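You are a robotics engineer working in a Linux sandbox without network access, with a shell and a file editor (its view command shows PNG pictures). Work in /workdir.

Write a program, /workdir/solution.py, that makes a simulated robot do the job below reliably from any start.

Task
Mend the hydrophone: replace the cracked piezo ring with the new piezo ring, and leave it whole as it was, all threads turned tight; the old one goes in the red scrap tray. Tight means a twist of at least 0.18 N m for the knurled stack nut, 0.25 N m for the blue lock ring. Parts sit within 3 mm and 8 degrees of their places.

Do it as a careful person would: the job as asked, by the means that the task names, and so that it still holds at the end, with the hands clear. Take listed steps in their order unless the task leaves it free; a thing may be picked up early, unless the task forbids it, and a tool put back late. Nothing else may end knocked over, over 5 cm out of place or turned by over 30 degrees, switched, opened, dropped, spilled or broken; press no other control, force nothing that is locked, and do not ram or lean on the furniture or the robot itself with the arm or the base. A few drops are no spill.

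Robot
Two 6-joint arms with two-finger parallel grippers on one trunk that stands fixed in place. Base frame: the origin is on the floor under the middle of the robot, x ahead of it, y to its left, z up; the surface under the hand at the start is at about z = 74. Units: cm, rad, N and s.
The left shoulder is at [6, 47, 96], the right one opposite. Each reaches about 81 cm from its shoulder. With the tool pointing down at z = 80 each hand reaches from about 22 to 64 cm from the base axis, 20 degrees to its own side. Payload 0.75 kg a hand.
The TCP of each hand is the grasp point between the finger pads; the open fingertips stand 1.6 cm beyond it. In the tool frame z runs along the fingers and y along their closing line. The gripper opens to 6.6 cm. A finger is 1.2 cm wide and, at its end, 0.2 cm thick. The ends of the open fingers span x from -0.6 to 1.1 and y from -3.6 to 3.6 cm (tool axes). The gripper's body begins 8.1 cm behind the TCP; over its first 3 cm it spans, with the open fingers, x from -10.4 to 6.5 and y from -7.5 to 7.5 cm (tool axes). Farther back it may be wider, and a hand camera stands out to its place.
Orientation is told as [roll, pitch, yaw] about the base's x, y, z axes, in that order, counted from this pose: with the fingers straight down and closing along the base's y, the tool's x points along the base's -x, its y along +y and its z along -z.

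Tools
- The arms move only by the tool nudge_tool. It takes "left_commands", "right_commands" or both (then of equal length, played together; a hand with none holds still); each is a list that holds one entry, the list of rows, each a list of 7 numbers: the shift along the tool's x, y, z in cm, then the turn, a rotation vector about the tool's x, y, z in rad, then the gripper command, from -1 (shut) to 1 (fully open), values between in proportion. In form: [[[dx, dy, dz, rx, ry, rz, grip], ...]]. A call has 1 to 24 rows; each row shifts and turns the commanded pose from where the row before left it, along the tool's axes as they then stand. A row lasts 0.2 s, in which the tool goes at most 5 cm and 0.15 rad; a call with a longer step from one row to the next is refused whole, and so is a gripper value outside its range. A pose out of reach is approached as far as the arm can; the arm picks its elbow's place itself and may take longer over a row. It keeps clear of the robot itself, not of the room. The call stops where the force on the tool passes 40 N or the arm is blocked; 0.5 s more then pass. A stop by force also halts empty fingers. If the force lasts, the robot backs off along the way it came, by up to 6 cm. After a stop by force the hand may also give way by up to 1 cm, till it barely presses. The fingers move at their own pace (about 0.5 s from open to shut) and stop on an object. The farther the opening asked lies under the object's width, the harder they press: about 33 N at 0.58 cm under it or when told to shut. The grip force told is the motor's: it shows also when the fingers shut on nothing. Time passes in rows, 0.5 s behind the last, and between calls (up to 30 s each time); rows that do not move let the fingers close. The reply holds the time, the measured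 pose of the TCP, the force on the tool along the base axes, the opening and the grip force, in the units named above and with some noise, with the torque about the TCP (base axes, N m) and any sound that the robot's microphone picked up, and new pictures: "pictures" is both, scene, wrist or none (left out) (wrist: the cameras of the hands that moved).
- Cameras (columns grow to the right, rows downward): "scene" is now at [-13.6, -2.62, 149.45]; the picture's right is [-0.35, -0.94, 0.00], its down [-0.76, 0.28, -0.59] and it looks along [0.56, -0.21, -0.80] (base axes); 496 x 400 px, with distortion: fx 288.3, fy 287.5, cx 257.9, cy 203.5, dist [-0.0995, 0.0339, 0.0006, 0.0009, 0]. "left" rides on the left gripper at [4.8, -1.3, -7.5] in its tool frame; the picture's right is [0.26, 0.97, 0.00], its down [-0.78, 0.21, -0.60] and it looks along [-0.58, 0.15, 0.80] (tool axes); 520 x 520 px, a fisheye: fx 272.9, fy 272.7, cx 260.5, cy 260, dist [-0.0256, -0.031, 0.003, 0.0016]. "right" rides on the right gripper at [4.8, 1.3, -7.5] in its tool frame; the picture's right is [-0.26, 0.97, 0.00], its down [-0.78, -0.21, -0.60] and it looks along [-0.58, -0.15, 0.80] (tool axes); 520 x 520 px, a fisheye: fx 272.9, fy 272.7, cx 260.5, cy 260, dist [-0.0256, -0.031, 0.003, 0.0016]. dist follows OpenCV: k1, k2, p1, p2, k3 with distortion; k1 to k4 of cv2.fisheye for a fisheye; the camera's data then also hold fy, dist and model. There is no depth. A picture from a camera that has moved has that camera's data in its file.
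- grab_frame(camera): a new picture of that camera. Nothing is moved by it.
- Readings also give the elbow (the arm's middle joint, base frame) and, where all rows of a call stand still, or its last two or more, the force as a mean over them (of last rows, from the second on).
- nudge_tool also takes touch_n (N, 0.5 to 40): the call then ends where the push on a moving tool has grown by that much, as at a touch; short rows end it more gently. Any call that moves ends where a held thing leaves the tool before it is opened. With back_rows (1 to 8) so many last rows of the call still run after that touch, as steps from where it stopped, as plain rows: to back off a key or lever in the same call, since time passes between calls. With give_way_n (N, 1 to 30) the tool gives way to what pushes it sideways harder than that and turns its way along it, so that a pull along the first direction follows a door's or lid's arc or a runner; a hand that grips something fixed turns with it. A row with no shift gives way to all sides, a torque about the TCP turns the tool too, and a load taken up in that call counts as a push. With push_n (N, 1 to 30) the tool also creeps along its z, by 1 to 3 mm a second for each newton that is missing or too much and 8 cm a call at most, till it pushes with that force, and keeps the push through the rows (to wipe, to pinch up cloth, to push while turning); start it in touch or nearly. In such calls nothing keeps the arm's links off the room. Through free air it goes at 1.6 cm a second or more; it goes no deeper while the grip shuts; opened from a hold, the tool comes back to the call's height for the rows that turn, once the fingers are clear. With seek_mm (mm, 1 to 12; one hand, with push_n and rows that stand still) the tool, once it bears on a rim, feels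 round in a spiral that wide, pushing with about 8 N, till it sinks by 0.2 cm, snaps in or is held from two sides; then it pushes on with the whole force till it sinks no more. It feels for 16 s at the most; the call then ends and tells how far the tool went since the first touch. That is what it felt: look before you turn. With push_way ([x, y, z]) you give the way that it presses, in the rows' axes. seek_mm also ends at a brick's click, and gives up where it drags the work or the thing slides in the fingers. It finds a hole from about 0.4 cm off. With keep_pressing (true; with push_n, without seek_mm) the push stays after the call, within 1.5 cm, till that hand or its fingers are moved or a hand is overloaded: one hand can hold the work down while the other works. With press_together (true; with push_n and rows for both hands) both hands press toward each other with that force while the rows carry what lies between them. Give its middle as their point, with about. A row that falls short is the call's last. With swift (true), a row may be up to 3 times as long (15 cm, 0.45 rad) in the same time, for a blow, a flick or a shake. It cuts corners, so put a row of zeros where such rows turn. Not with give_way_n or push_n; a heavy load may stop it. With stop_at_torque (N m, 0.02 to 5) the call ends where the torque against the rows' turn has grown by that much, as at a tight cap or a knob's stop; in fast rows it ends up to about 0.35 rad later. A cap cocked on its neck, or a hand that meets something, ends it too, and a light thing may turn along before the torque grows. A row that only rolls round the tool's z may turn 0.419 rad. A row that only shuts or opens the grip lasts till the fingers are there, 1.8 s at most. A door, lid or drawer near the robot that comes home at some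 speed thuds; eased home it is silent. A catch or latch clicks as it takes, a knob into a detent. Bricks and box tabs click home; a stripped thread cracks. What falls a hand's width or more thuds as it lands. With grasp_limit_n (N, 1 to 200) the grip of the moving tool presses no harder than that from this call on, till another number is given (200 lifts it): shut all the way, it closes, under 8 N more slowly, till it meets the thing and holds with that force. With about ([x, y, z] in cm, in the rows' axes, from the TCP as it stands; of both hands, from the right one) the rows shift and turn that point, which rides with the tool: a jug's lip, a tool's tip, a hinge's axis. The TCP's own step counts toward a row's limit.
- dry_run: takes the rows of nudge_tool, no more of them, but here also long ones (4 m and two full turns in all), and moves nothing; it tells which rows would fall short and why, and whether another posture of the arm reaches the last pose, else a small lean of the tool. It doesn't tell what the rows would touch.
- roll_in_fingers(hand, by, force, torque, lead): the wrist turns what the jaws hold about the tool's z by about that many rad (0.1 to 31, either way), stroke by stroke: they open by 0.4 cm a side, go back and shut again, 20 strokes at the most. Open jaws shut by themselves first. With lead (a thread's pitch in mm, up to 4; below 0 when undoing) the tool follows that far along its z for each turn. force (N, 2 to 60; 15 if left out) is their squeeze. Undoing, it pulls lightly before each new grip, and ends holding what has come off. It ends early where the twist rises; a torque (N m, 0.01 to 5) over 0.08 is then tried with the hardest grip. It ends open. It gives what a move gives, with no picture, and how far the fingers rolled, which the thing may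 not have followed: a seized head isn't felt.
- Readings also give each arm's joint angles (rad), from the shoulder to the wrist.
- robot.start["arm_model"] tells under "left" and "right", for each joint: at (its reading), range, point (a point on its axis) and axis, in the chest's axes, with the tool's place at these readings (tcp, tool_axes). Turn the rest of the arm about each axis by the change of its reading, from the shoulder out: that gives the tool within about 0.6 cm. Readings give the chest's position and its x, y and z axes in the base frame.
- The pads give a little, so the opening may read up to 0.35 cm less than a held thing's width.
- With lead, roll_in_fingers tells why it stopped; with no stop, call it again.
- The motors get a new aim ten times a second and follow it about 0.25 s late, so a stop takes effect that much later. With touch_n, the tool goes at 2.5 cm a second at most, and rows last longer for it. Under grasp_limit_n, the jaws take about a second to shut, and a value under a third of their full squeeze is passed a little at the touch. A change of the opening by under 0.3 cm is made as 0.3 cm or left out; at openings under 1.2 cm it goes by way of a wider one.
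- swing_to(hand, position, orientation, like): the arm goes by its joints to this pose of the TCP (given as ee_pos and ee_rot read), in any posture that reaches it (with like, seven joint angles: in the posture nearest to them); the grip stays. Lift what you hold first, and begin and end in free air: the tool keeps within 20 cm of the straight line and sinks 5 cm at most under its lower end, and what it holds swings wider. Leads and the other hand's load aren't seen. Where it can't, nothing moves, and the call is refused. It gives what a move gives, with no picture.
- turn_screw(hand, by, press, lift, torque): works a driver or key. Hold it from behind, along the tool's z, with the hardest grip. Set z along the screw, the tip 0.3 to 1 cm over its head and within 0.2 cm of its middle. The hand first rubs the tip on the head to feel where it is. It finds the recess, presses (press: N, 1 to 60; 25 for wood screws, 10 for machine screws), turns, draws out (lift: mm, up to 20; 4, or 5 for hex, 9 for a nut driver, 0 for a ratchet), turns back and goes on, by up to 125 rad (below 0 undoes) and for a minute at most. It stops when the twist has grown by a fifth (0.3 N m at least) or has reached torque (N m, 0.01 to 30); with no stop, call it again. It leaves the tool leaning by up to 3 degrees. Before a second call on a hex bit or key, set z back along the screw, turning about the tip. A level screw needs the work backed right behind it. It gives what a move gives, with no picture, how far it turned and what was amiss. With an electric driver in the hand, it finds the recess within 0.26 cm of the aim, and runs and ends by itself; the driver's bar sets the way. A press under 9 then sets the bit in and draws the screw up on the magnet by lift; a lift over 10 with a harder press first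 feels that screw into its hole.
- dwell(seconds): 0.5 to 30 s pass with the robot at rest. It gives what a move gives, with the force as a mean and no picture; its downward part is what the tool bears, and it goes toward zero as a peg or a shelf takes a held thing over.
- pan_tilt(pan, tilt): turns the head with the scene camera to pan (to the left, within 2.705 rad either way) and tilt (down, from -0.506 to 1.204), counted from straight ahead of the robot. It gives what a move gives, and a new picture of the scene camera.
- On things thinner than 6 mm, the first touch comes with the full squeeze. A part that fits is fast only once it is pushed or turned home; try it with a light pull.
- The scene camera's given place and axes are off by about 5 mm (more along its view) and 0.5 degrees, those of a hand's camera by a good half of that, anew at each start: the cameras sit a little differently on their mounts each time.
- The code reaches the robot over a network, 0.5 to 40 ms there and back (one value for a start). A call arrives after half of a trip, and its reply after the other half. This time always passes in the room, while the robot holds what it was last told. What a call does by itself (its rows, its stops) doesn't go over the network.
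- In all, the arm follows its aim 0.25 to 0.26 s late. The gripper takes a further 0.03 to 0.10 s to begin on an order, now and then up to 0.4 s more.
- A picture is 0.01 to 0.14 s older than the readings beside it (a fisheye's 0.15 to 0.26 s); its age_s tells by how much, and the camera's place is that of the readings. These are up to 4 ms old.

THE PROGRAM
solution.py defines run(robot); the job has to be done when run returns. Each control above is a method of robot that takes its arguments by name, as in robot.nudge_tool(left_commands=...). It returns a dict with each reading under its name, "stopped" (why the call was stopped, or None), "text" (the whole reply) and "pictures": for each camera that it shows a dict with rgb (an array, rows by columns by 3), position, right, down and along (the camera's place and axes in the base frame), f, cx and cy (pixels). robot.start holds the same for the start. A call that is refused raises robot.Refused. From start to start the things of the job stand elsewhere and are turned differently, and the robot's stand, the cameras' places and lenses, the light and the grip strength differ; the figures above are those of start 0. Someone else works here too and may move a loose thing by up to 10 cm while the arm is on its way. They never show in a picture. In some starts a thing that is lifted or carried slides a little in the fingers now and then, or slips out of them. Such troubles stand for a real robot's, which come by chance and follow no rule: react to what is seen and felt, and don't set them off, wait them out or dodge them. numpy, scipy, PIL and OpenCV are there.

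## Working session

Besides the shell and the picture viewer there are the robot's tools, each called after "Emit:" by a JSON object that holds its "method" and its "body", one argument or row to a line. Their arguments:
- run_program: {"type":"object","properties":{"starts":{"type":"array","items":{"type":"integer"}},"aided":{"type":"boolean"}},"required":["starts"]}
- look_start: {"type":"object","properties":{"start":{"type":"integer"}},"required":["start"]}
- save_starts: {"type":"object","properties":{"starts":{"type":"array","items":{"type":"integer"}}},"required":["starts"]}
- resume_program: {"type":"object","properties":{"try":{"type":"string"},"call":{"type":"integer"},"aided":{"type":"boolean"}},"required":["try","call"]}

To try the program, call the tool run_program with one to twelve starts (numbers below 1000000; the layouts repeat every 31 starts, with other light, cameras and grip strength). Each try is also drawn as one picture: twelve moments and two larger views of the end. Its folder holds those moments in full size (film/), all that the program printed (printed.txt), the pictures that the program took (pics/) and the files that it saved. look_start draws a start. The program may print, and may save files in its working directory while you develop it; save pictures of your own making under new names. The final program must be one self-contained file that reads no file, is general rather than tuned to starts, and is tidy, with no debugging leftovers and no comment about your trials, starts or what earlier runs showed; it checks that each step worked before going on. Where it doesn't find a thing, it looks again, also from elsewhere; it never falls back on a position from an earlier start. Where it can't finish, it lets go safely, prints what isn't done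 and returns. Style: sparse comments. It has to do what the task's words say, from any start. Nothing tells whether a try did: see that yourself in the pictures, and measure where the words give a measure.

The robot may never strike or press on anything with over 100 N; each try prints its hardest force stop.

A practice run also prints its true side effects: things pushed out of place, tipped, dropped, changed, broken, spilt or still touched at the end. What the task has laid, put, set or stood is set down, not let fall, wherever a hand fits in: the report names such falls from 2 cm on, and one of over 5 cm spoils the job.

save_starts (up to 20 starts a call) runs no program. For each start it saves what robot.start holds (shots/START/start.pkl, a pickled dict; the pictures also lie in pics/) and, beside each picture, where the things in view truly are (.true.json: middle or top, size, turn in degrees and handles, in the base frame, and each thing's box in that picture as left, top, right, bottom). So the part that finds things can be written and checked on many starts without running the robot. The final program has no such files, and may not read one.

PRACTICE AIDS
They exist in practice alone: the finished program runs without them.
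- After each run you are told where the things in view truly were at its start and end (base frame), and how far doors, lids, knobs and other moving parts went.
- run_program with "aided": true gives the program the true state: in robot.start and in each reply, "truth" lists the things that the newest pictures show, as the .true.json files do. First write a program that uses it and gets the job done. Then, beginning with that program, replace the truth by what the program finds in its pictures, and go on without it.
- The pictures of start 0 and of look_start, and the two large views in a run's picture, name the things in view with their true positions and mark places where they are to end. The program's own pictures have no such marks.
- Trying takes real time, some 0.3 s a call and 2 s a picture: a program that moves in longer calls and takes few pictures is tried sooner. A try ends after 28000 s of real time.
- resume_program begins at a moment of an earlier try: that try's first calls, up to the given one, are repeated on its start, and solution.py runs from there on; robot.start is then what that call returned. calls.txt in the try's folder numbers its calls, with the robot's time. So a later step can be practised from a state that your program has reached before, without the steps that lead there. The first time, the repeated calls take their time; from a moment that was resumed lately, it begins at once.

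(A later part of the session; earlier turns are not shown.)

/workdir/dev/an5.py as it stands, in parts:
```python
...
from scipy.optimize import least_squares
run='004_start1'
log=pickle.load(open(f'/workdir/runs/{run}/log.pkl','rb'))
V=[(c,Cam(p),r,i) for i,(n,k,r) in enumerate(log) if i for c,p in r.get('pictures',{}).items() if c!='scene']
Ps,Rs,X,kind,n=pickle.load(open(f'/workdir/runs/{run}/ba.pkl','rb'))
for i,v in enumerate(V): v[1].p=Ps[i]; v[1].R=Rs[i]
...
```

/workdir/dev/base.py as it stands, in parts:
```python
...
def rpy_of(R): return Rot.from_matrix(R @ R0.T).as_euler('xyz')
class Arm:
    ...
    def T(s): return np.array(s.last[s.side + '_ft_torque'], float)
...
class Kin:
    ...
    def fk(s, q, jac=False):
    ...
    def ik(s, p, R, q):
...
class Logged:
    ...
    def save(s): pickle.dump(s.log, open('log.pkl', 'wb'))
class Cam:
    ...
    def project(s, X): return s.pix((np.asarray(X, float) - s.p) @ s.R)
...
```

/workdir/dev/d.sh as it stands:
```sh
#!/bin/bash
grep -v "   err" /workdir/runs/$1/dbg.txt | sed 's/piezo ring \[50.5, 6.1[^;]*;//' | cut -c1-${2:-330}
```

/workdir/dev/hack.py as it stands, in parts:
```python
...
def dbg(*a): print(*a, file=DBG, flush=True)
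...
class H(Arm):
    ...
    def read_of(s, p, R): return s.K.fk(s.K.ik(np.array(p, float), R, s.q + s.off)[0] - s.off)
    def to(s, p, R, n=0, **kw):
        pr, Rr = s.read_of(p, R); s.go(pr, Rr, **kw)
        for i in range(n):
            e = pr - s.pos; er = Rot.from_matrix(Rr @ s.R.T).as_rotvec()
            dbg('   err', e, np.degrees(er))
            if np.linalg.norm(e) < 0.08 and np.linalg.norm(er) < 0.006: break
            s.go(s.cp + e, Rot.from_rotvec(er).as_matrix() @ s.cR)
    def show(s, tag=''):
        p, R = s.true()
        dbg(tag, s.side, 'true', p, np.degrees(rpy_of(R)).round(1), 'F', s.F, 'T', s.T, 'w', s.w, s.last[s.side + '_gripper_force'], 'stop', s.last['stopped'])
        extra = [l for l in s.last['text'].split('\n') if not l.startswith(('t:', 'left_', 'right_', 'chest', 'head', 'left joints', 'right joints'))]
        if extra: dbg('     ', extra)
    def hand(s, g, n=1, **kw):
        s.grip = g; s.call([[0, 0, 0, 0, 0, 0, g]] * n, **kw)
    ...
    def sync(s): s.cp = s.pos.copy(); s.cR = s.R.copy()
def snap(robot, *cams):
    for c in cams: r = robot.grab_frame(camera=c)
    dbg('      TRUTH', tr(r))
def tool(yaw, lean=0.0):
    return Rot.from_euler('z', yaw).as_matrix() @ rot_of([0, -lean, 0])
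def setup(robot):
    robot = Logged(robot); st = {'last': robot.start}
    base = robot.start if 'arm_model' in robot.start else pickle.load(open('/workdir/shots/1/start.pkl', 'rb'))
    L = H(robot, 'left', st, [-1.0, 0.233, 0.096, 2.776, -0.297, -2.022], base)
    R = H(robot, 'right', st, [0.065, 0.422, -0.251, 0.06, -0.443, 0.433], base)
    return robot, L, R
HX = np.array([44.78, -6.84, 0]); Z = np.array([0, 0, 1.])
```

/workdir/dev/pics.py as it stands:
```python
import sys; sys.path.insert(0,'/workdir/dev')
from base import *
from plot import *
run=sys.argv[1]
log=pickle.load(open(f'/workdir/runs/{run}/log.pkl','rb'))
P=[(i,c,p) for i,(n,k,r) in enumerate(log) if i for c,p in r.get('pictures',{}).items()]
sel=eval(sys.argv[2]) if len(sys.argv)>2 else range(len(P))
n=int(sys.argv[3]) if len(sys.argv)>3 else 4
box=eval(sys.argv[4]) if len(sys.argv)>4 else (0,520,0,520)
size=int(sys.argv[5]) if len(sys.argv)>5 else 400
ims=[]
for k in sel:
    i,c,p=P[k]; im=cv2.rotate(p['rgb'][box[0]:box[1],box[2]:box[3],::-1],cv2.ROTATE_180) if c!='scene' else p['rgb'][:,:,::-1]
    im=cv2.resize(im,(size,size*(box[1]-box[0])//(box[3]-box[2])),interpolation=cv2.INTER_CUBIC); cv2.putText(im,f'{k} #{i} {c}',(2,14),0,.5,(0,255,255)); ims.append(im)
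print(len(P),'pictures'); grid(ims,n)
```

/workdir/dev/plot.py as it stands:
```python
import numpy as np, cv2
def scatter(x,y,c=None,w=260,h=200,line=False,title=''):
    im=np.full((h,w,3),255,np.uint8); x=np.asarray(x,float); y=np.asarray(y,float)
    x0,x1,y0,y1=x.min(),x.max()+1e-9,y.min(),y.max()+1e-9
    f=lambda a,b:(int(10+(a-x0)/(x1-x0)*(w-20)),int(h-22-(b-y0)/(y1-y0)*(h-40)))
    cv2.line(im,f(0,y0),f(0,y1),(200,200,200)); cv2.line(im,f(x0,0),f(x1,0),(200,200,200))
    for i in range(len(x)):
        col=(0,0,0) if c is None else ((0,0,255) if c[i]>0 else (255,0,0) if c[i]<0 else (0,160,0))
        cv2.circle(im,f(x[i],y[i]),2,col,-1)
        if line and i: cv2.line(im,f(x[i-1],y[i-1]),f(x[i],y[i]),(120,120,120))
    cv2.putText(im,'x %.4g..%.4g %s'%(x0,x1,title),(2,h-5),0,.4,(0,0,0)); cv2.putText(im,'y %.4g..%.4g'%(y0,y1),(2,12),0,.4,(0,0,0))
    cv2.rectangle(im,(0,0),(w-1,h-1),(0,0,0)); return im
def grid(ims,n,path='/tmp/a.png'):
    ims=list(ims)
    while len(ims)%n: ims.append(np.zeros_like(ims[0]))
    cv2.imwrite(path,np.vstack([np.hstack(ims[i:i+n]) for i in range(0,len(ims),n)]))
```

Emit:
{"method": "run_program", "body": {
  "starts": [1],
  "aided": true
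}}

```text
start 1: the program ran to its end; ended at 27 s after 28 calls; force stops 2, the hardest at 40 N; side effects: hy guard is still touched; picture: runs/009_start1/film.png
truly, at the start (base frame, cm): hydrophone body middle [45.4, -7.0, 79.5], turned -87.0 degrees; piezo ring middle [50.5, 6.1, 74.7], turned 87.0 degrees; yellow guard cage middle [44.7, -7.0, 82.7], turned -87.0 degrees; black hydrophone cap middle [44.7, -7.0, 82.3], turned -87.0 degrees; blue lock ring middle [44.7, -7.0, 78.9], turned -87.0 degrees; red scrap tray top [39.5, 2.8, 74.4], turned -177.0 degrees; red scrap tray middle [39.5, 2.8, 75.2], turned -177.0 degrees; yellow jack plug middle [33.1, 26.9, 74.7], turned 177.0 degrees; red jack plug middle [36.8, 26.9, 74.7], turned 177.0 degrees; white jack plug middle [29.4, 26.9, 74.7], turned 177.0 degrees; blue jack plug middle [40.5, 26.9, 74.7], turned 177.0 degrees; green jack plug middle [44.2, 26.9, 74.7], turned 177.0 degrees; microphone foot middle [38.1, -42.9, 76.4], turned -105.0 degrees; microphone foot middle [31.1, -42.9, 76.4], turned -80.0 degrees; microphone foot middle [45.1, -42.9, 76.4], turned -65.0 degrees; hydrophone leaflet middle [71.8, -10.1, 87.3], turned -97.0 degrees
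truly, at the end (base frame, cm): hydrophone body middle [37.7, -11.4, 88.8], turned -155.0 degrees; piezo ring middle [50.5, 6.1, 74.7], turned 87.0 degrees; yellow guard cage middle [37.3, -10.9, 92.0], turned -155.0 degrees; black hydrophone cap middle [37.3, -10.9, 91.7], turned -155.0 degrees; blue lock ring middle [37.4, -10.7, 88.2], turned -155.0 degrees; red scrap tray middle [39.5, 2.8, 75.2], turned -177.0 degrees; red jack plug middle [36.8, 26.9, 74.7], turned 177.0 degrees; yellow jack plug middle [33.1, 26.9, 74.7], turned 177.0 degrees; blue jack plug middle [40.5, 26.9, 74.7], turned 177.0 degrees; white jack plug middle [29.4, 26.9, 74.7], turned 177.0 degrees; green jack plug middle [44.2, 26.9, 74.7], turned 177.0 degrees; hydrophone leaflet middle [71.8, -10.1, 87.3], turned -97.0 degrees; microphone foot middle [38.1, -42.9, 76.4], turned -105.0 degrees; microphone foot middle [31.1, -42.9, 76.4], turned -80.0 degrees; microphone foot middle [45.1, -42.9, 76.4], turned -65.0 degrees; pink piezo washer middle [38.1, -51.1, 74.4], turned -90.0 degrees
```

```bash
cd /workdir; dev/d.sh 009_start1; python3 dev/pics.py 009_start1 "[0,1,2,3]"
```

```text
 right true [44.686 -7.032 85.344] [-0.1  0.6 45.5] F [-6.7 -7.6  0.3] T [-0.01 -0.09 -0.03] w 6.6 0.1 stop None
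closed right true [44.657 -7.034 85.233] [-0.1  0.7 45.6] F [-5.4 -4.9  1.6] T [ 0.1   0.1  -0.05] w 4.08 32.8 stop None
lift right true [44.455 -7.271 86.641] [-0.1  2.8 45.7] F [ -3.3  -5.  -11.5] T [ 0.1   0.01 -0.03] w 4.08 32.6 stop None
station right true [ 37.427 -10.736  94.629] [  3.2   4.7 -23.6] F [ 8.5  8.3 -7.9] T [-0.06 -0.03  0.06] w 4.05 32.6 stop None
      ['stops so far: 2, the hardest at 40 N']
      TRUTH hydrophone body [37.9, -11.4, 88.8] y-155.0 t3 [5.2, 6.7, 11.0];  yellow guard cage [37.5, -10.9, 92.0] y-155.0 t3 [4.8, 4.8, 7.8]; black hydrophone cap [37.5, -10.9, 91.6] y-155.0 t3 [3.7, 3.7, 7.0]; blue lock ring [37.6, -10.7, 88.2] y-155.0 t3 [5.7, 5.7, 1.4]
[ 1.044  0.781  2.045  0.    -1.254 -0.001] 2.0377430473477166e-08
swing left true [33.716 -0.006 84.072] [ 17.2 -89.2 -76.6] F [ 1.3 -1.8  1.7] T [ 0.16  0.02 -0.04] w 6.6 0.0 stop None
      ['stops so far: 2, the hardest at 40 N']
[ 1.056  0.785  2.042 -0.047 -1.243  0.03 ]
 left true [33.216 -0.274 84.417] [ 106.3  -90.  -166.4] F [ 1.8 -1.4 -5.2] T [ 0.18 -0.01  0.  ] w 6.6 0.1 stop None
      ['stops so far: 2, the hardest at 40 N']
      TRUTH hydrophone body [37.7, -11.4, 88.7] y-155.0 t3 [5.2, 6.7, 11.0];  yellow guard cage [37.3, -10.9, 92.0] y-155.0 t3 [4.8, 4.8, 7.8]; black hydrophone cap [37.3, -10.9, 91.6] y-155.0 t3 [3.7, 3.7, 7.0]; blue lock ring [37.4, -10.7, 88.2] y-155.0 t3 [5.7, 5.7, 1.4]
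 left true [35.758 -4.129 84.643] [-150.4  -89.7   90.6] F [-0.8  1.6 -4.8] T [-0.03 -0.02 -0.02] w 6.6 0.2 stop None
      ['stops so far: 2, the hardest at 40 N']
      TRUTH hydrophone body [37.7, -11.4, 88.8] y-155.0 t3 [5.2, 6.7, 11.0];  yellow guard cage [37.3, -10.9, 92.0] y-155.0 t3 [4.8, 4.8, 7.8]; black hydrophone cap [37.3, -10.9, 91.7] y-155.0 t3 [3.7, 3.7, 7.0]; blue lock ring [37.4, -10.7, 88.2] y-155.0 t3 [5.7, 5.7, 1.4]
6 pictures
```

View /tmp/a.png

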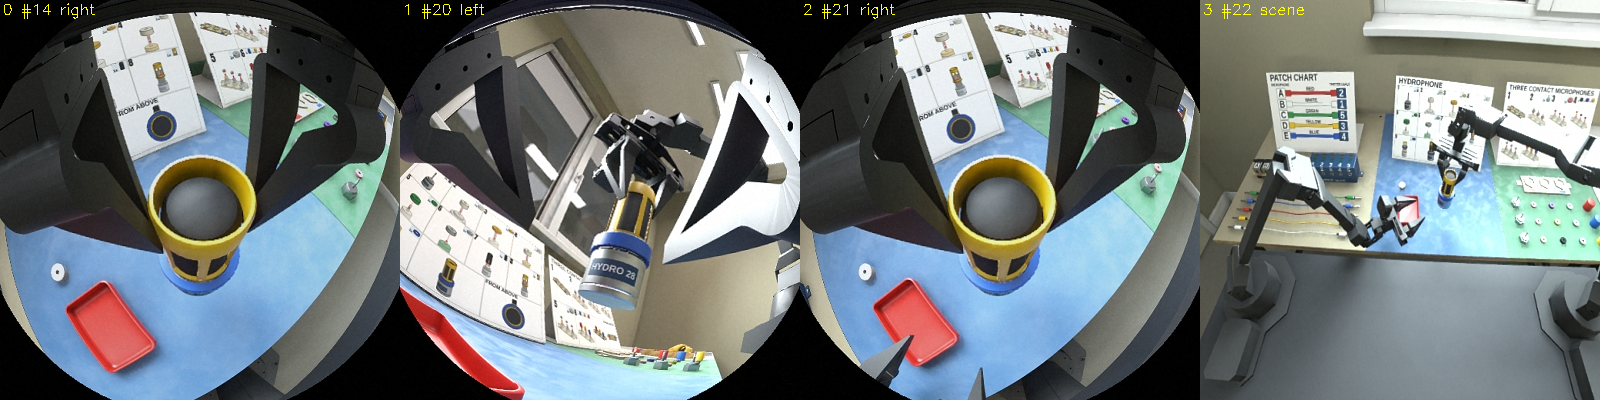

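```bash
cd /workdir; cat > dev/lg.py <<'EOF'
import sys; sys.path.insert(0,'/workdir/dev')
from base import *
log=pickle.load(open(f'/workdir/runs/{sys.argv[1]}/log.pkl','rb'))
a,b=int(sys.argv[2]),int(sys.argv[3])
for i,(n,k,r) in enumerate(log):
    if not a<=i<=b or n=='grab_frame': continue
    sides=[s for s in ('left','right') if s+'_commands' in k or k.get('hand')==s]
    for s in sides:
        rows=np.array(k[s+'_commands'][0]) if s+'_commands' in k else np.zeros((0,7))
        ex=[l[:150] for l in r['text'].split('\n') if not l.startswith(('t:','left_','right_','chest','head','left joints','right joints','stops so far'))]
        print(i,r['t'],n[:5],s[0],len(rows),rows[:,:6].sum(0).round(2),{x:y for x,y in k.items() if 'comm' not in x},'p',r[s+'_ee_pos'],'F',r[s+'_wrist_force'],'T',r[s+'_ft_torque'],'w',r[s+'_grip_width'],ex or '')
EOF
python3 dev/lg.py 009_start1 7 14; grep -n err runs/009_start1/dbg.txt
```

```text
7 8.5 nudge r 1 [-0.04  0.16 -0.13 -0.01 -0.   -0.01] {} p [44.62, -7.27, 85.58] F [-6.7, -7.6, 0.3] T [-0.01, -0.09, -0.03] w 6.6 
8 9.9 nudge r 1 [0 0 0 0 0 0] {} p [44.59, -7.25, 85.56] F [-5.4, -4.9, 1.6] T [0.1, 0.1, -0.05] w 4.08 
9 11.6 nudge r 6 [-0.12 -0.16 -3.91  0.   -0.01  0.  ] {} p [44.37, -7.49, 86.97] F [-3.3, -5.0, -11.5] T [0.1, 0.01, -0.03] w 4.08 
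10 13.0 nudge r 12 [ 6.49  0.52 -4.94  0.   -0.    1.2 ] {} p [42.64, -8.27, 85.6] F [-8.8, -9.4, -1.4] T [0.1, 0.07, -0.11] w 4.05 ['stopped in row 5 (right hand): the force on the tool passed its limit at 40 N (the readings are from after the stop); the commanded pose is now the me']
11 14.7 nudge r 7 [ 3.13 -2.87 -8.82 -0.08 -0.07  0.88] {} p [40.68, -10.41, 85.7] F [-7.5, -9.8, -1.6] T [-0.03, 0.02, -0.1] w 4.05 ['stopped in row 6 (right hand): the force on the tool passed its limit at 40 N (the readings are from after the stop); the commanded pose is now the me']
12 16.0 nudge r 4 [ 2.41 -1.18 -8.84 -0.12 -0.    0.39] {} p [39.17, -10.27, 92.8] F [8.5, 9.1, -9.0] T [0.05, -0.14, 0.08] w 4.05 
13 16.7 nudge r 1 [ 1.94 -1.1  -1.68 -0.09  0.    0.01] {} p [37.31, -11.02, 94.81] F [8.5, 8.3, -7.9] T [-0.06, -0.03, 0.06] w 4.05 
1:   err [-0.007  0.319  0.07 ] [ 0.619 -0.124  0.883]
2:   err [-0.167 -0.041  0.03 ] [-0.237  0.146 -0.317]
3:   err [-0.153 -0.156 -0.538] [-0.527  0.423 -0.308]
4:   err [-0.083  0.144  0.132] [0.414 0.078 0.434]
8:   err [-4.737  0.03   8.641] [  2.328  -5.559 -50.211]
9:   err [-2.777  2.17   8.541] [  3.946  -6.851 -21.975]
10:   err [-1.267  2.03   1.441] [-0.334 -5.352 -0.445]
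18:   err [-0.23  -0.204  0.571] [-0.768 -0.15  -0.408]
19:   err [ 0.09  -0.064  0.631] [-0.718 -0.447 -0.063]
20:   err [ 0.2   -0.044  0.591] [-0.712 -0.388  0.28 ]
24:   err [ 0.385 -0.42   1.013] [-1.036 -0.722  0.072]
25:   err [ 0.295 -0.05   0.903] [-1.242 -0.607  0.302]
26:   err [ 0.135 -0.01   0.523] [-0.387 -0.295  0.181]
```

```bash
cd /workdir
cat >> dev/hack.py <<'EOF'
ST = np.array([37., -15, 0]); HEAD = np.radians(-40); HD = np.array([np.cos(HEAD), np.sin(HEAD), 0])
def flipped(head, lean): return tool(head, lean) @ np.diag([-1., -1, 1])
def swing(a, p, Rh, q0):
    q, e = a.K.ik(p, Rh, np.array(q0, float)); dbg('swing q', q, e)
    pr, Rr = a.K.fk(q - a.off)
    a.st['last'] = a.r.swing_to(hand=a.side, position=list(pr), orientation=list(rpy_of(Rr)), like=list(np.insert(q, 2, 0)))
    a.cp, a.cR = pr, Rr; a.show('swing')
EOF
cat > dev/e7.py <<'EOF'
def run(robot):
    robot, L, R = setup(robot)
    try:
        L.to([28, 22, 100], tool(-0.85))
        y0 = -0.4
        R.to(HX + 91 * Z, tool(y0), n=2); R.to(HX + 84 * Z, tool(y0), n=2, step=1); R.to(HX + 79.3 * Z, tool(y0), n=2, step=0.7); R.show()
        R.hand(-1); R.show('closed')
        y1 = y0 + np.radians(137)
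        R.to(ST + 79.6 * Z, tool(y0 + 1.2), step=0.6, turn=0.1); R.show('drag')
        R.to(ST + 79.6 * Z, tool(y1), n=2, step=0.6, turn=0.1); R.show('drag')
        R.hand(1); snap(robot, 'right')
        R.to(ST + 92 * Z, tool(y1), step=1)
        R.to(ST + 97 * Z + [4, -8, 0], tool(1.2)); snap(robot, 'right')
        Rh = flipped(HEAD, np.radians(44)); p = ST - 3.5 * HD + 76.5 * Z
        swing(L, p - 7 * Rh[:, 2] + 3 * Z, Rh, [1.0, 0.6, 1.2, 1.0, 0.5, 2.0]); dbg(L.q)
        L.to(p - 4 * Rh[:, 2] + 0.5 * Z, Rh, n=3, step=1); L.show(); snap(robot, 'left', 'right', 'scene')
    finally:
        robot.save()
EOF
cat dev/base.py dev/hack.py dev/e7.py > solution.py
```

```text
(no output)
```

Emit:
{"method": "run_program", "body": {
  "starts": [1],
  "aided": true
}}

```text
start 1: the program ran to its end; ended at 34 s after 28 calls; force stops 0; side effects: none; picture: runs/010_start1/film.png
truly, at the start (base frame, cm): hydrophone body middle [45.4, -7.0, 79.5], turned -87.0 degrees; piezo ring middle [50.5, 6.1, 74.7], turned 87.0 degrees; yellow guard cage middle [44.7, -7.0, 82.7], turned -87.0 degrees; black hydrophone cap middle [44.7, -7.0, 82.3], turned -87.0 degrees; blue lock ring middle [44.7, -7.0, 78.9], turned -87.0 degrees; red scrap tray top [39.5, 2.8, 74.4], turned -177.0 degrees; red scrap tray middle [39.5, 2.8, 75.2], turned -177.0 degrees; yellow jack plug middle [33.1, 26.9, 74.7], turned 177.0 degrees; red jack plug middle [36.8, 26.9, 74.7], turned 177.0 degrees; white jack plug middle [29.4, 26.9, 74.7], turned 177.0 degrees; blue jack plug middle [40.5, 26.9, 74.7], turned 177.0 degrees; green jack plug middle [44.2, 26.9, 74.7], turned 177.0 degrees; microphone foot middle [38.1, -42.9, 76.4], turned -105.0 degrees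; microphone foot middle [31.1, -42.9, 76.4], turned -80.0 degrees; microphone foot middle [45.1, -42.9, 76.4], turned -65.0 degrees; hydrophone leaflet middle [71.8, -10.1, 87.3], turned -97.0 degrees
truly, at the end (base frame, cm): hydrophone body middle [35.9, -14.5, 79.5], turned 52.0 degrees; piezo ring middle [50.5, 6.1, 74.7], turned 87.0 degrees; yellow guard cage middle [36.5, -15.0, 82.7], turned 52.0 degrees; black hydrophone cap middle [36.5, -15.0, 82.3], turned 52.0 degrees; blue lock ring middle [36.5, -15.0, 78.9], turned 52.0 degrees; red scrap tray top [39.5, 2.8, 74.4], turned -177.0 degrees; red scrap tray middle [39.5, 2.8, 75.2], turned -177.0 degrees; microphone foot middle [38.1, -42.9, 76.4], turned -105.0 degrees; microphone foot middle [45.1, -42.9, 76.4], turned -65.0 degrees; microphone foot middle [31.1, -42.9, 76.4], turned -80.0 degrees; pink piezo washer middle [38.1, -51.1, 74.4], turned -90.0 degrees; pink piezo washer middle [45.1, -51.1, 74.4], turned -90.0 degrees; hydrophone leaflet middle [71.8, -10.1, 87.3], turned -97.0 degrees; pink piezo washer middle [31.1, -51.1, 74.4], turned -90.0 degrees; white jack plug middle [29.4, 26.9, 74.7], turned 177.0 degrees; yellow jack plug middle [33.1, 26.9, 74.7], turned 177.0 degrees
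```

```bash
cd /workdir; dev/d.sh 010_start1 220| grep -v TRUTH; python3 dev/pics.py 010_start1 "[1,2,3,4]" 4 "(0,520,0,520)" 480
```

```text
 right true [44.616 -7.114 79.031] [ -0.9   0.2 -23. ] F [-5.9 -6.8 -0.3] T [ 0.03 -0.01  0.06] w 6.6 0.1 stop None
closed right true [44.658 -7.043 79.03 ] [ -0.7   0.2 -23. ] F [4.9 4.9 1.4] T [-0.41  0.25  0.  ] w 5.55 32.9 stop None
drag right true [ 37.11  -14.815  79.167] [-0.3  0.3 45.6] F [ 6.5  7.6 -0.6] T [-0.17 -0.04 -0.05] w 5.55 32.2 stop None
drag right true [ 36.717 -14.926  79.177] [  0.5   0.1 114.4] F [ 6.1  7.  -7.5] T [-0.11 -0.05 -0.04] w 5.55 32.8 stop None
swing q [ 1.286  0.717  1.408 -0.899  0.515  4.418] 8.468283483926991e-08
swing left true [30.856 -8.67  83.322] [ -1.9  42.7 139.1] F [-2.   8.1  2.2] T [ 0.   -0.04 -0.14] w 6.6 0.0 stop None
[ 1.297  0.721  1.428  2.185 -0.515  1.314]
 left true [30.949 -9.155 82.009] [ -1.8  42.4 139.3] F [-1.6  6.9  3.4] T [ 0.06 -0.02  0.03] w 6.6 0.0 stop None
      ["left hand out of reach, approached as far as the arm can: row 1 (row 1: the arm would meet the robot's body; short by 1.7 cm and 0.017 rad)"]
5 pictures
```

View /tmp/a.png

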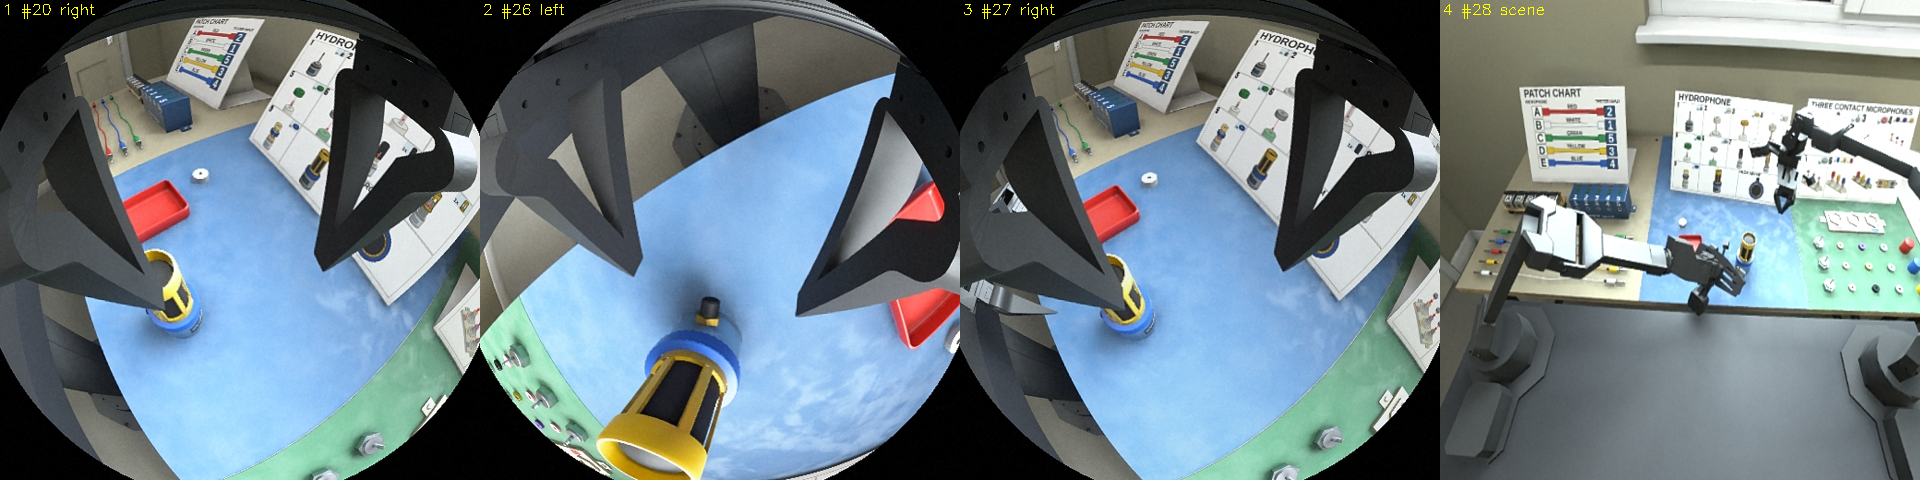

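```bash
cd /workdir
cat > dev/an7.py <<'EOF'
import sys; sys.path.insert(0,'/workdir/dev')
from base import *
from plot import *
run='004_start1'
log=pickle.load(open(f'/workdir/runs/{run}/log.pkl','rb'))
V=[(c,Cam(p),r,i) for i,(n,k,r) in enumerate(log) if i for c,p in r.get('pictures',{}).items() if c!='scene']
Ps,Rs,X,kind,n=pickle.load(open(f'/workdir/runs/{run}/ba.pkl','rb'))
ax=np.array([-.019,.009,1]);ax/=np.linalg.norm(ax); o=np.array([45.269,-7.221,74])+ax*(12.121-12.6)
e1=np.array([np.cos(.052),np.sin(.052),0]);e1-=ax*(e1@ax);e2=np.cross(ax,e1)
ims=[];S=[]
for i,(s,c,r,li) in enumerate(V):
    c.p=Ps[i];c.R=Rs[i]; d=c.p-o
    S.append((abs(np.arctan2(d@e2,d@e1)),i))
for a,i in sorted(S)[:16]:
    s,c,r,li=V[i]
    if n[i]<60: continue
    sc=55; v,u=np.mgrid[6.5*sc:-.5*sc:-1,0:5*sc]/sc
    P=o+u[...,None]*e1+v[...,None]*ax; uv=c.project(P).astype(np.float32)
    im=cv2.remap(c.rgb[:,:,::-1].copy(),uv[...,0],uv[...,1],cv2.INTER_CUBIC)
    for a_ in range(0,5):
        for b in range(0,7): cv2.circle(im,(a_*sc,int((6.5-b)*sc)),2,(0,0,255),-1)
    cv2.putText(im,'%d az%d el%d'%(i,np.degrees(a),np.degrees(np.arcsin((c.p-o-2*ax)@ax/np.linalg.norm(c.p-o-2*ax)))),(2,14),0,.5,(0,255,255)); ims.append(im)
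grid(ims[:6],6)
EOF
python3 dev/an7.py; python3 dev/pics.py 010_start1 "[2]" 1 "(130,230,220,320)" 385 >/dev/null; cp /tmp/a.png /tmp/b.png; python3 dev/an7.py; python3 -c "
import cv2,numpy as np
cv2.imwrite('/tmp/a.png',np.hstack([cv2.imread('/tmp/a.png')[:385,:275*5],cv2.imread('/tmp/b.png')[:385]]))"
```

```text
(no output)
```

View /tmp/a.png

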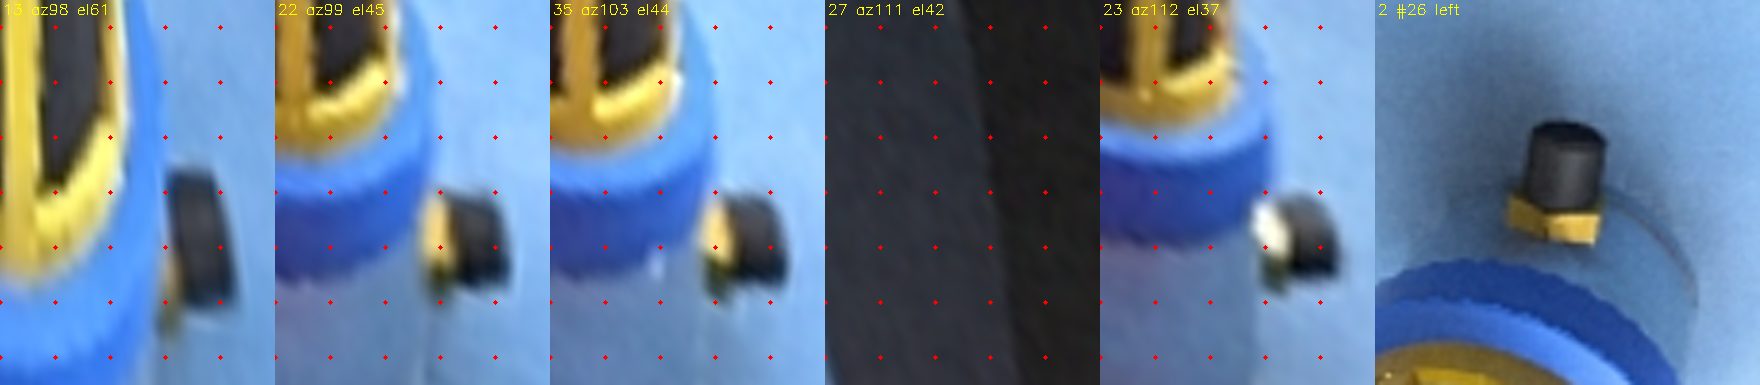

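```bash
cd /workdir
sed -i 's/^ST = np.array(\[37., -15, 0\]); HEAD = np.radians(-40)/ST = np.array([44., -15, 0]); HEAD = np.radians(-32)/' dev/hack.py
cat > dev/e7.py <<'EOF'
def run(robot):
    robot, L, R = setup(robot)
    try:
        L.to([28, 22, 100], tool(-0.85))
        y0 = -0.4
        R.to(HX + 91 * Z, tool(y0), n=2); R.to(HX + 84 * Z, tool(y0), n=2, step=1); R.to(HX + 79.3 * Z, tool(y0), n=2, step=0.7); R.show()
        R.hand(-1); R.show('closed')
        y1 = y0 + np.radians(143.5)
        R.to(ST + 79.6 * Z, tool(y0 + 1.2), step=0.6, turn=0.1); R.show('drag')
        R.to(ST + 79.4 * Z, tool(y1), n=2, step=0.6, turn=0.1); R.show('drag')
        R.hand(1); snap(robot, 'right')
        R.to(ST + 92 * Z, tool(y1), step=1)
        R.to(ST + 97 * Z + [0, -10, 0], tool(1.2))
        Rh = flipped(HEAD, np.radians(44)); p = ST - 3.9 * HD + 76.8 * Z
        swing(L, p - 7 * Rh[:, 2] + 3 * Z, Rh, [1.3, 0.72, 1.43, 2.19, -0.52, 1.31]); dbg(L.q)
        L.hand(0.0)
        L.to(p - 3.5 * Rh[:, 2], Rh, n=3, step=1); L.show(); snap(robot, 'left', 'right')
    finally:
        robot.save()
EOF
cat dev/base.py dev/hack.py dev/e7.py > solution.py
```

```text
(no output)
```

Emit:
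{"method": "run_program", "body": {
  "starts": [1],
  "aided": true
}}

```text
start 1: the program ran to its end; ended at 36 s after 27 calls; force stops 0; side effects: none; picture: runs/011_start1/film.png
truly, at the start (base frame, cm): hydrophone body middle [45.4, -7.0, 79.5], turned -87.0 degrees; piezo ring middle [50.5, 6.1, 74.7], turned 87.0 degrees; yellow guard cage middle [44.7, -7.0, 82.7], turned -87.0 degrees; black hydrophone cap middle [44.7, -7.0, 82.3], turned -87.0 degrees; blue lock ring middle [44.7, -7.0, 78.9], turned -87.0 degrees; red scrap tray top [39.5, 2.8, 74.4], turned -177.0 degrees; red scrap tray middle [39.5, 2.8, 75.2], turned -177.0 degrees; yellow jack plug middle [33.1, 26.9, 74.7], turned 177.0 degrees; red jack plug middle [36.8, 26.9, 74.7], turned 177.0 degrees; white jack plug middle [29.4, 26.9, 74.7], turned 177.0 degrees; blue jack plug middle [40.5, 26.9, 74.7], turned 177.0 degrees; green jack plug middle [44.2, 26.9, 74.7], turned 177.0 degrees; microphone foot middle [38.1, -42.9, 76.4], turned -105.0 degrees; microphone foot middle [31.1, -42.9, 76.4], turned -80.0 degrees; microphone foot middle [45.1, -42.9, 76.4], turned -65.0 degrees; hydrophone leaflet middle [71.8, -10.1, 87.3], turned -97.0 degrees
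truly, at the end (base frame, cm): hydrophone body middle [43.0, -14.6, 79.5], turned 58.0 degrees; piezo ring middle [50.5, 6.1, 74.7], turned 87.0 degrees; yellow guard cage middle [43.7, -15.0, 82.7], turned 58.0 degrees; black hydrophone cap middle [43.7, -15.0, 82.3], turned 58.0 degrees; blue lock ring middle [43.7, -15.0, 78.9], turned 58.0 degrees; red scrap tray middle [39.5, 2.8, 75.2], turned -177.0 degrees; microphone foot middle [45.1, -42.9, 76.4], turned -65.0 degrees; microphone foot middle [38.1, -42.9, 76.4], turned -105.0 degrees; microphone foot middle [31.1, -42.9, 76.4], turned -80.0 degrees; hydrophone leaflet middle [71.8, -10.1, 87.3], turned -97.0 degrees; pink piezo washer middle [45.1, -51.1, 74.4], turned -90.0 degrees; pink piezo washer middle [38.1, -51.1, 74.4], turned -90.0 degrees; pink piezo washer middle [31.1, -51.1, 74.4], turned -90.0 degrees; green jack plug middle [44.2, 26.9, 74.7], turned 177.0 degrees; white jack plug middle [29.4, 26.9, 74.7], turned 177.0 degrees; purple weight middle [45.1, -59.3, 74.5], turned -90.0 degrees
```

```bash
cd /workdir; tail -12 runs/011_start1/dbg.txt | grep -v TRUTH | cut -c1-250; python3 dev/pics.py 011_start1 "[1,2]" 2 "(0,520,0,520)" 520;  python3 -c "
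import sys; sys.path.insert(0,'dev')
from base import *
log=pickle.load(open('runs/011_start1/log.pkl','rb'))
s=log[0][2];K=Kin(s,'left');off=np.radians([-1.0, 0.233, 0.096, 2.776, -0.297, -2.022])
r=log[-3][2]; q=np.array(r['left_joint angles'])[K.idx]; c=Cam(log[-2][2]['pictures']['left'])
p0,Ra=K.fk(q); p1,Rb=K.fk(q+off); c.p=p1+Rb@(Ra.T@(c.p-p0)+[-.3,.04,.21]); c.R=Rb@Ra.T@c.R@Rot.from_rotvec(np.radians([-0.45,-0.262,-0.122])).as_matrix()
g=np.array([np.cos(np.radians(148)),np.sin(np.radians(148)),0]);o=np.array([43.7,-15,74])
im=cv2.imread('/tmp/a.png')
for X in (o+4.15*g+[0,0,2.1],o+3.1*g+[0,0,2.1],o+[0,0,12.6],p1,p1+1.6*Rb[:,2]): cv2.drawMarker(im,tuple((519-c.project(X)).astype(int)),(0,0,255),0,8)
cv2.imwrite('/tmp/a.png',im)
"
```

```text
   err [-0.327  0.482  0.223] [ 0.481 -0.212  1.119]
   err [-0.347  0.462  0.223] [ 0.424 -0.11   0.259]
drag right true [ 44.091 -15.117  79.18 ] [  0.1   0.1 120.6] F [ 7.4  2.7 -5.5] T [-0.07 -0.15  0.02] w 5.53 33.0 stop None
swing q [ 1.211  0.833  1.171  2.354 -0.639  1.18 ] 1.8837437246628633e-05
swing left true [36.646 -9.645 83.58 ] [ -1.3  42.7 146.9] F [-2.5  9.5  1.9] T [ 0.03 -0.03 -0.1 ] w 6.6 0.1 stop None
[ 1.222  0.836  1.19   2.311 -0.628  1.204]
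   err [ 0.72  -0.439  1.35 ] [-1.867 -0.743  0.251]
   err [-0.07  -0.049  0.6  ] [-0.091 -0.21  -0.063]
   err [-0.07  -0.089  0.63 ] [-0.085 -0.35  -0.267]
 left true [ 38.763 -11.406  78.744] [ -0.7  43.5 147.6] F [ 1.8 -5.2 -4.8] T [-0.13 -0.01  0.  ] w 3.3 0.0 stop None
3 pictures
```

View /tmp/a.png

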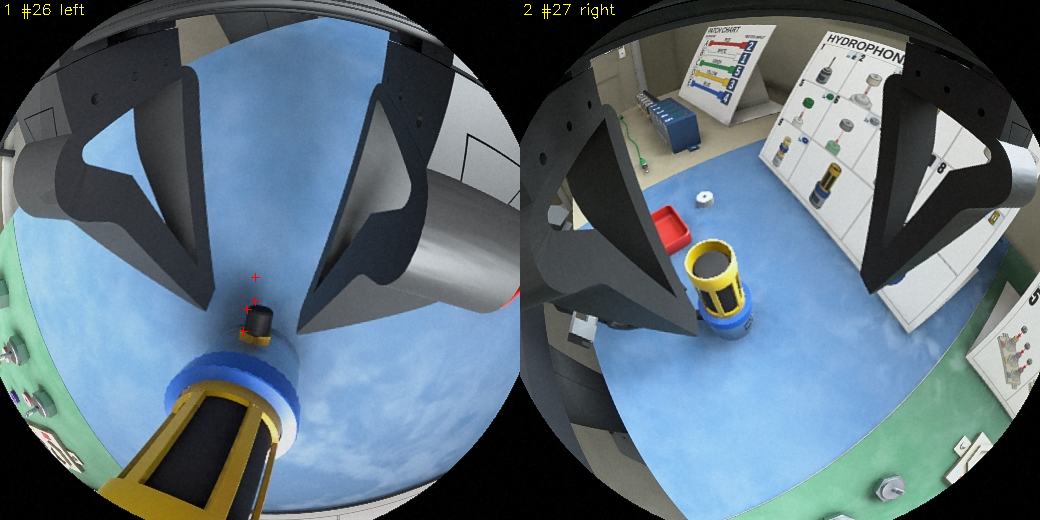

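```bash
cd /workdir; cat >> dev/hack.py <<'EOF'
HY = np.array([43.8, -14.85, 0])
def dry(a, poses):
    cp, cR = a.cp, a.cR; rows = []
    for p, R in poses:
        pr, Rr = a.read_of(p, R); rows += a.rows(pr, Rr, n=1); a.cp, a.cR = pr, Rr
    a.cp, a.cR = cp, cR
    r = a.r.dry_run(**{a.side + '_commands': [rows]}); dbg('dry', r['text'][:400].replace('\n', ' | '))
EOF
cat > dev/e8.py <<'EOF'
def run(robot):
    robot, L, R = setup(robot)
    try:
        st = L.st; st['last'] = robot.dwell(seconds=0.5); L.sync(); R.sync(); L.grip = 0.0
        Rh = flipped(HEAD, np.radians(44)); p = ST - 4.0 * HD + 76.8 * Z - 0.25 * Rh[:, 1]
        L.to(p - 1.5 * Rh[:, 2], Rh, n=1, step=0.7); L.to(p, Rh, n=2, step=0.5); L.show(); snap(robot, 'left')
        L.hand(-1); L.show('closed'); snap(robot, 'left')
        for y in (148, 118, 100, 58, -2, -32, -62):
            yy = np.radians(y); dbg('yaw', y)
            dry(R, [(HY + 96 * Z, tool(1.0)), (HY + 95 * Z, tool(yy))] + [(HY + z * Z, tool(yy)) for z in (90, 86, 84, 82, 81, 80, 79.3)])
    finally:
        robot.save()
EOF
cat dev/base.py dev/hack.py dev/e8.py > solution.py; sed -n 24,28p runs/011_start1/calls.txt
```

```text
24 35.2 s nudge_tool
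25 35.9 s nudge_tool
26 35.9 s grab_frame
27 36.0 s grab_frame
```

Emit:
{"method": "resume_program", "body": {
  "try": "011_start1",
  "call": 25,
  "aided": true
}}

```text
start 1: the program ran to its end; ended at 43 s after 16 calls; force stops 0; side effects: hy body is still touched; picture: runs/012_start1/film.png
truly, at the start (base frame, cm): hydrophone body middle [45.4, -7.0, 79.5], turned -87.0 degrees; piezo ring middle [50.5, 6.1, 74.7], turned 87.0 degrees; yellow guard cage middle [44.7, -7.0, 82.7], turned -87.0 degrees; black hydrophone cap middle [44.7, -7.0, 82.3], turned -87.0 degrees; blue lock ring middle [44.7, -7.0, 78.9], turned -87.0 degrees; red scrap tray top [39.5, 2.8, 74.4], turned -177.0 degrees; red scrap tray middle [39.5, 2.8, 75.2], turned -177.0 degrees; yellow jack plug middle [33.1, 26.9, 74.7], turned 177.0 degrees; red jack plug middle [36.8, 26.9, 74.7], turned 177.0 degrees; white jack plug middle [29.4, 26.9, 74.7], turned 177.0 degrees; blue jack plug middle [40.5, 26.9, 74.7], turned 177.0 degrees; green jack plug middle [44.2, 26.9, 74.7], turned 177.0 degrees; microphone foot middle [38.1, -42.9, 76.4], turned -105.0 degrees; microphone foot middle [31.1, -42.9, 76.4], turned -80.0 degrees; microphone foot middle [45.1, -42.9, 76.4], turned -65.0 degrees; hydrophone leaflet middle [71.8, -10.1, 87.3], turned -97.0 degrees
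truly, at the end (base frame, cm): hydrophone body middle [43.7, -15.1, 79.5], turned 57.0 degrees; piezo ring middle [50.5, 6.1, 74.7], turned 87.0 degrees; yellow guard cage middle [44.3, -15.5, 82.7], turned 57.0 degrees; black hydrophone cap middle [44.3, -15.5, 82.3], turned 57.0 degrees; blue lock ring middle [44.3, -15.5, 78.9], turned 57.0 degrees; red scrap tray top [39.5, 2.8, 74.4], turned -177.0 degrees; red scrap tray middle [39.5, 2.8, 75.2], turned -177.0 degrees; microphone foot middle [45.1, -42.9, 76.4], turned -65.0 degrees; microphone foot middle [38.1, -42.9, 76.4], turned -105.0 degrees; hydrophone leaflet middle [71.8, -10.1, 87.3], turned -97.0 degrees; microphone foot middle [31.1, -42.9, 76.4], turned -80.0 degrees; pink piezo washer middle [45.1, -51.1, 74.4], turned -90.0 degrees; pink piezo washer middle [38.1, -51.1, 74.4], turned -90.0 degrees; pink piezo washer middle [31.1, -51.1, 74.4], turned -90.0 degrees; purple weight middle [45.1, -59.3, 74.5], turned -90.0 degrees; green jack plug middle [44.2, 26.9, 74.7], turned 177.0 degrees
```

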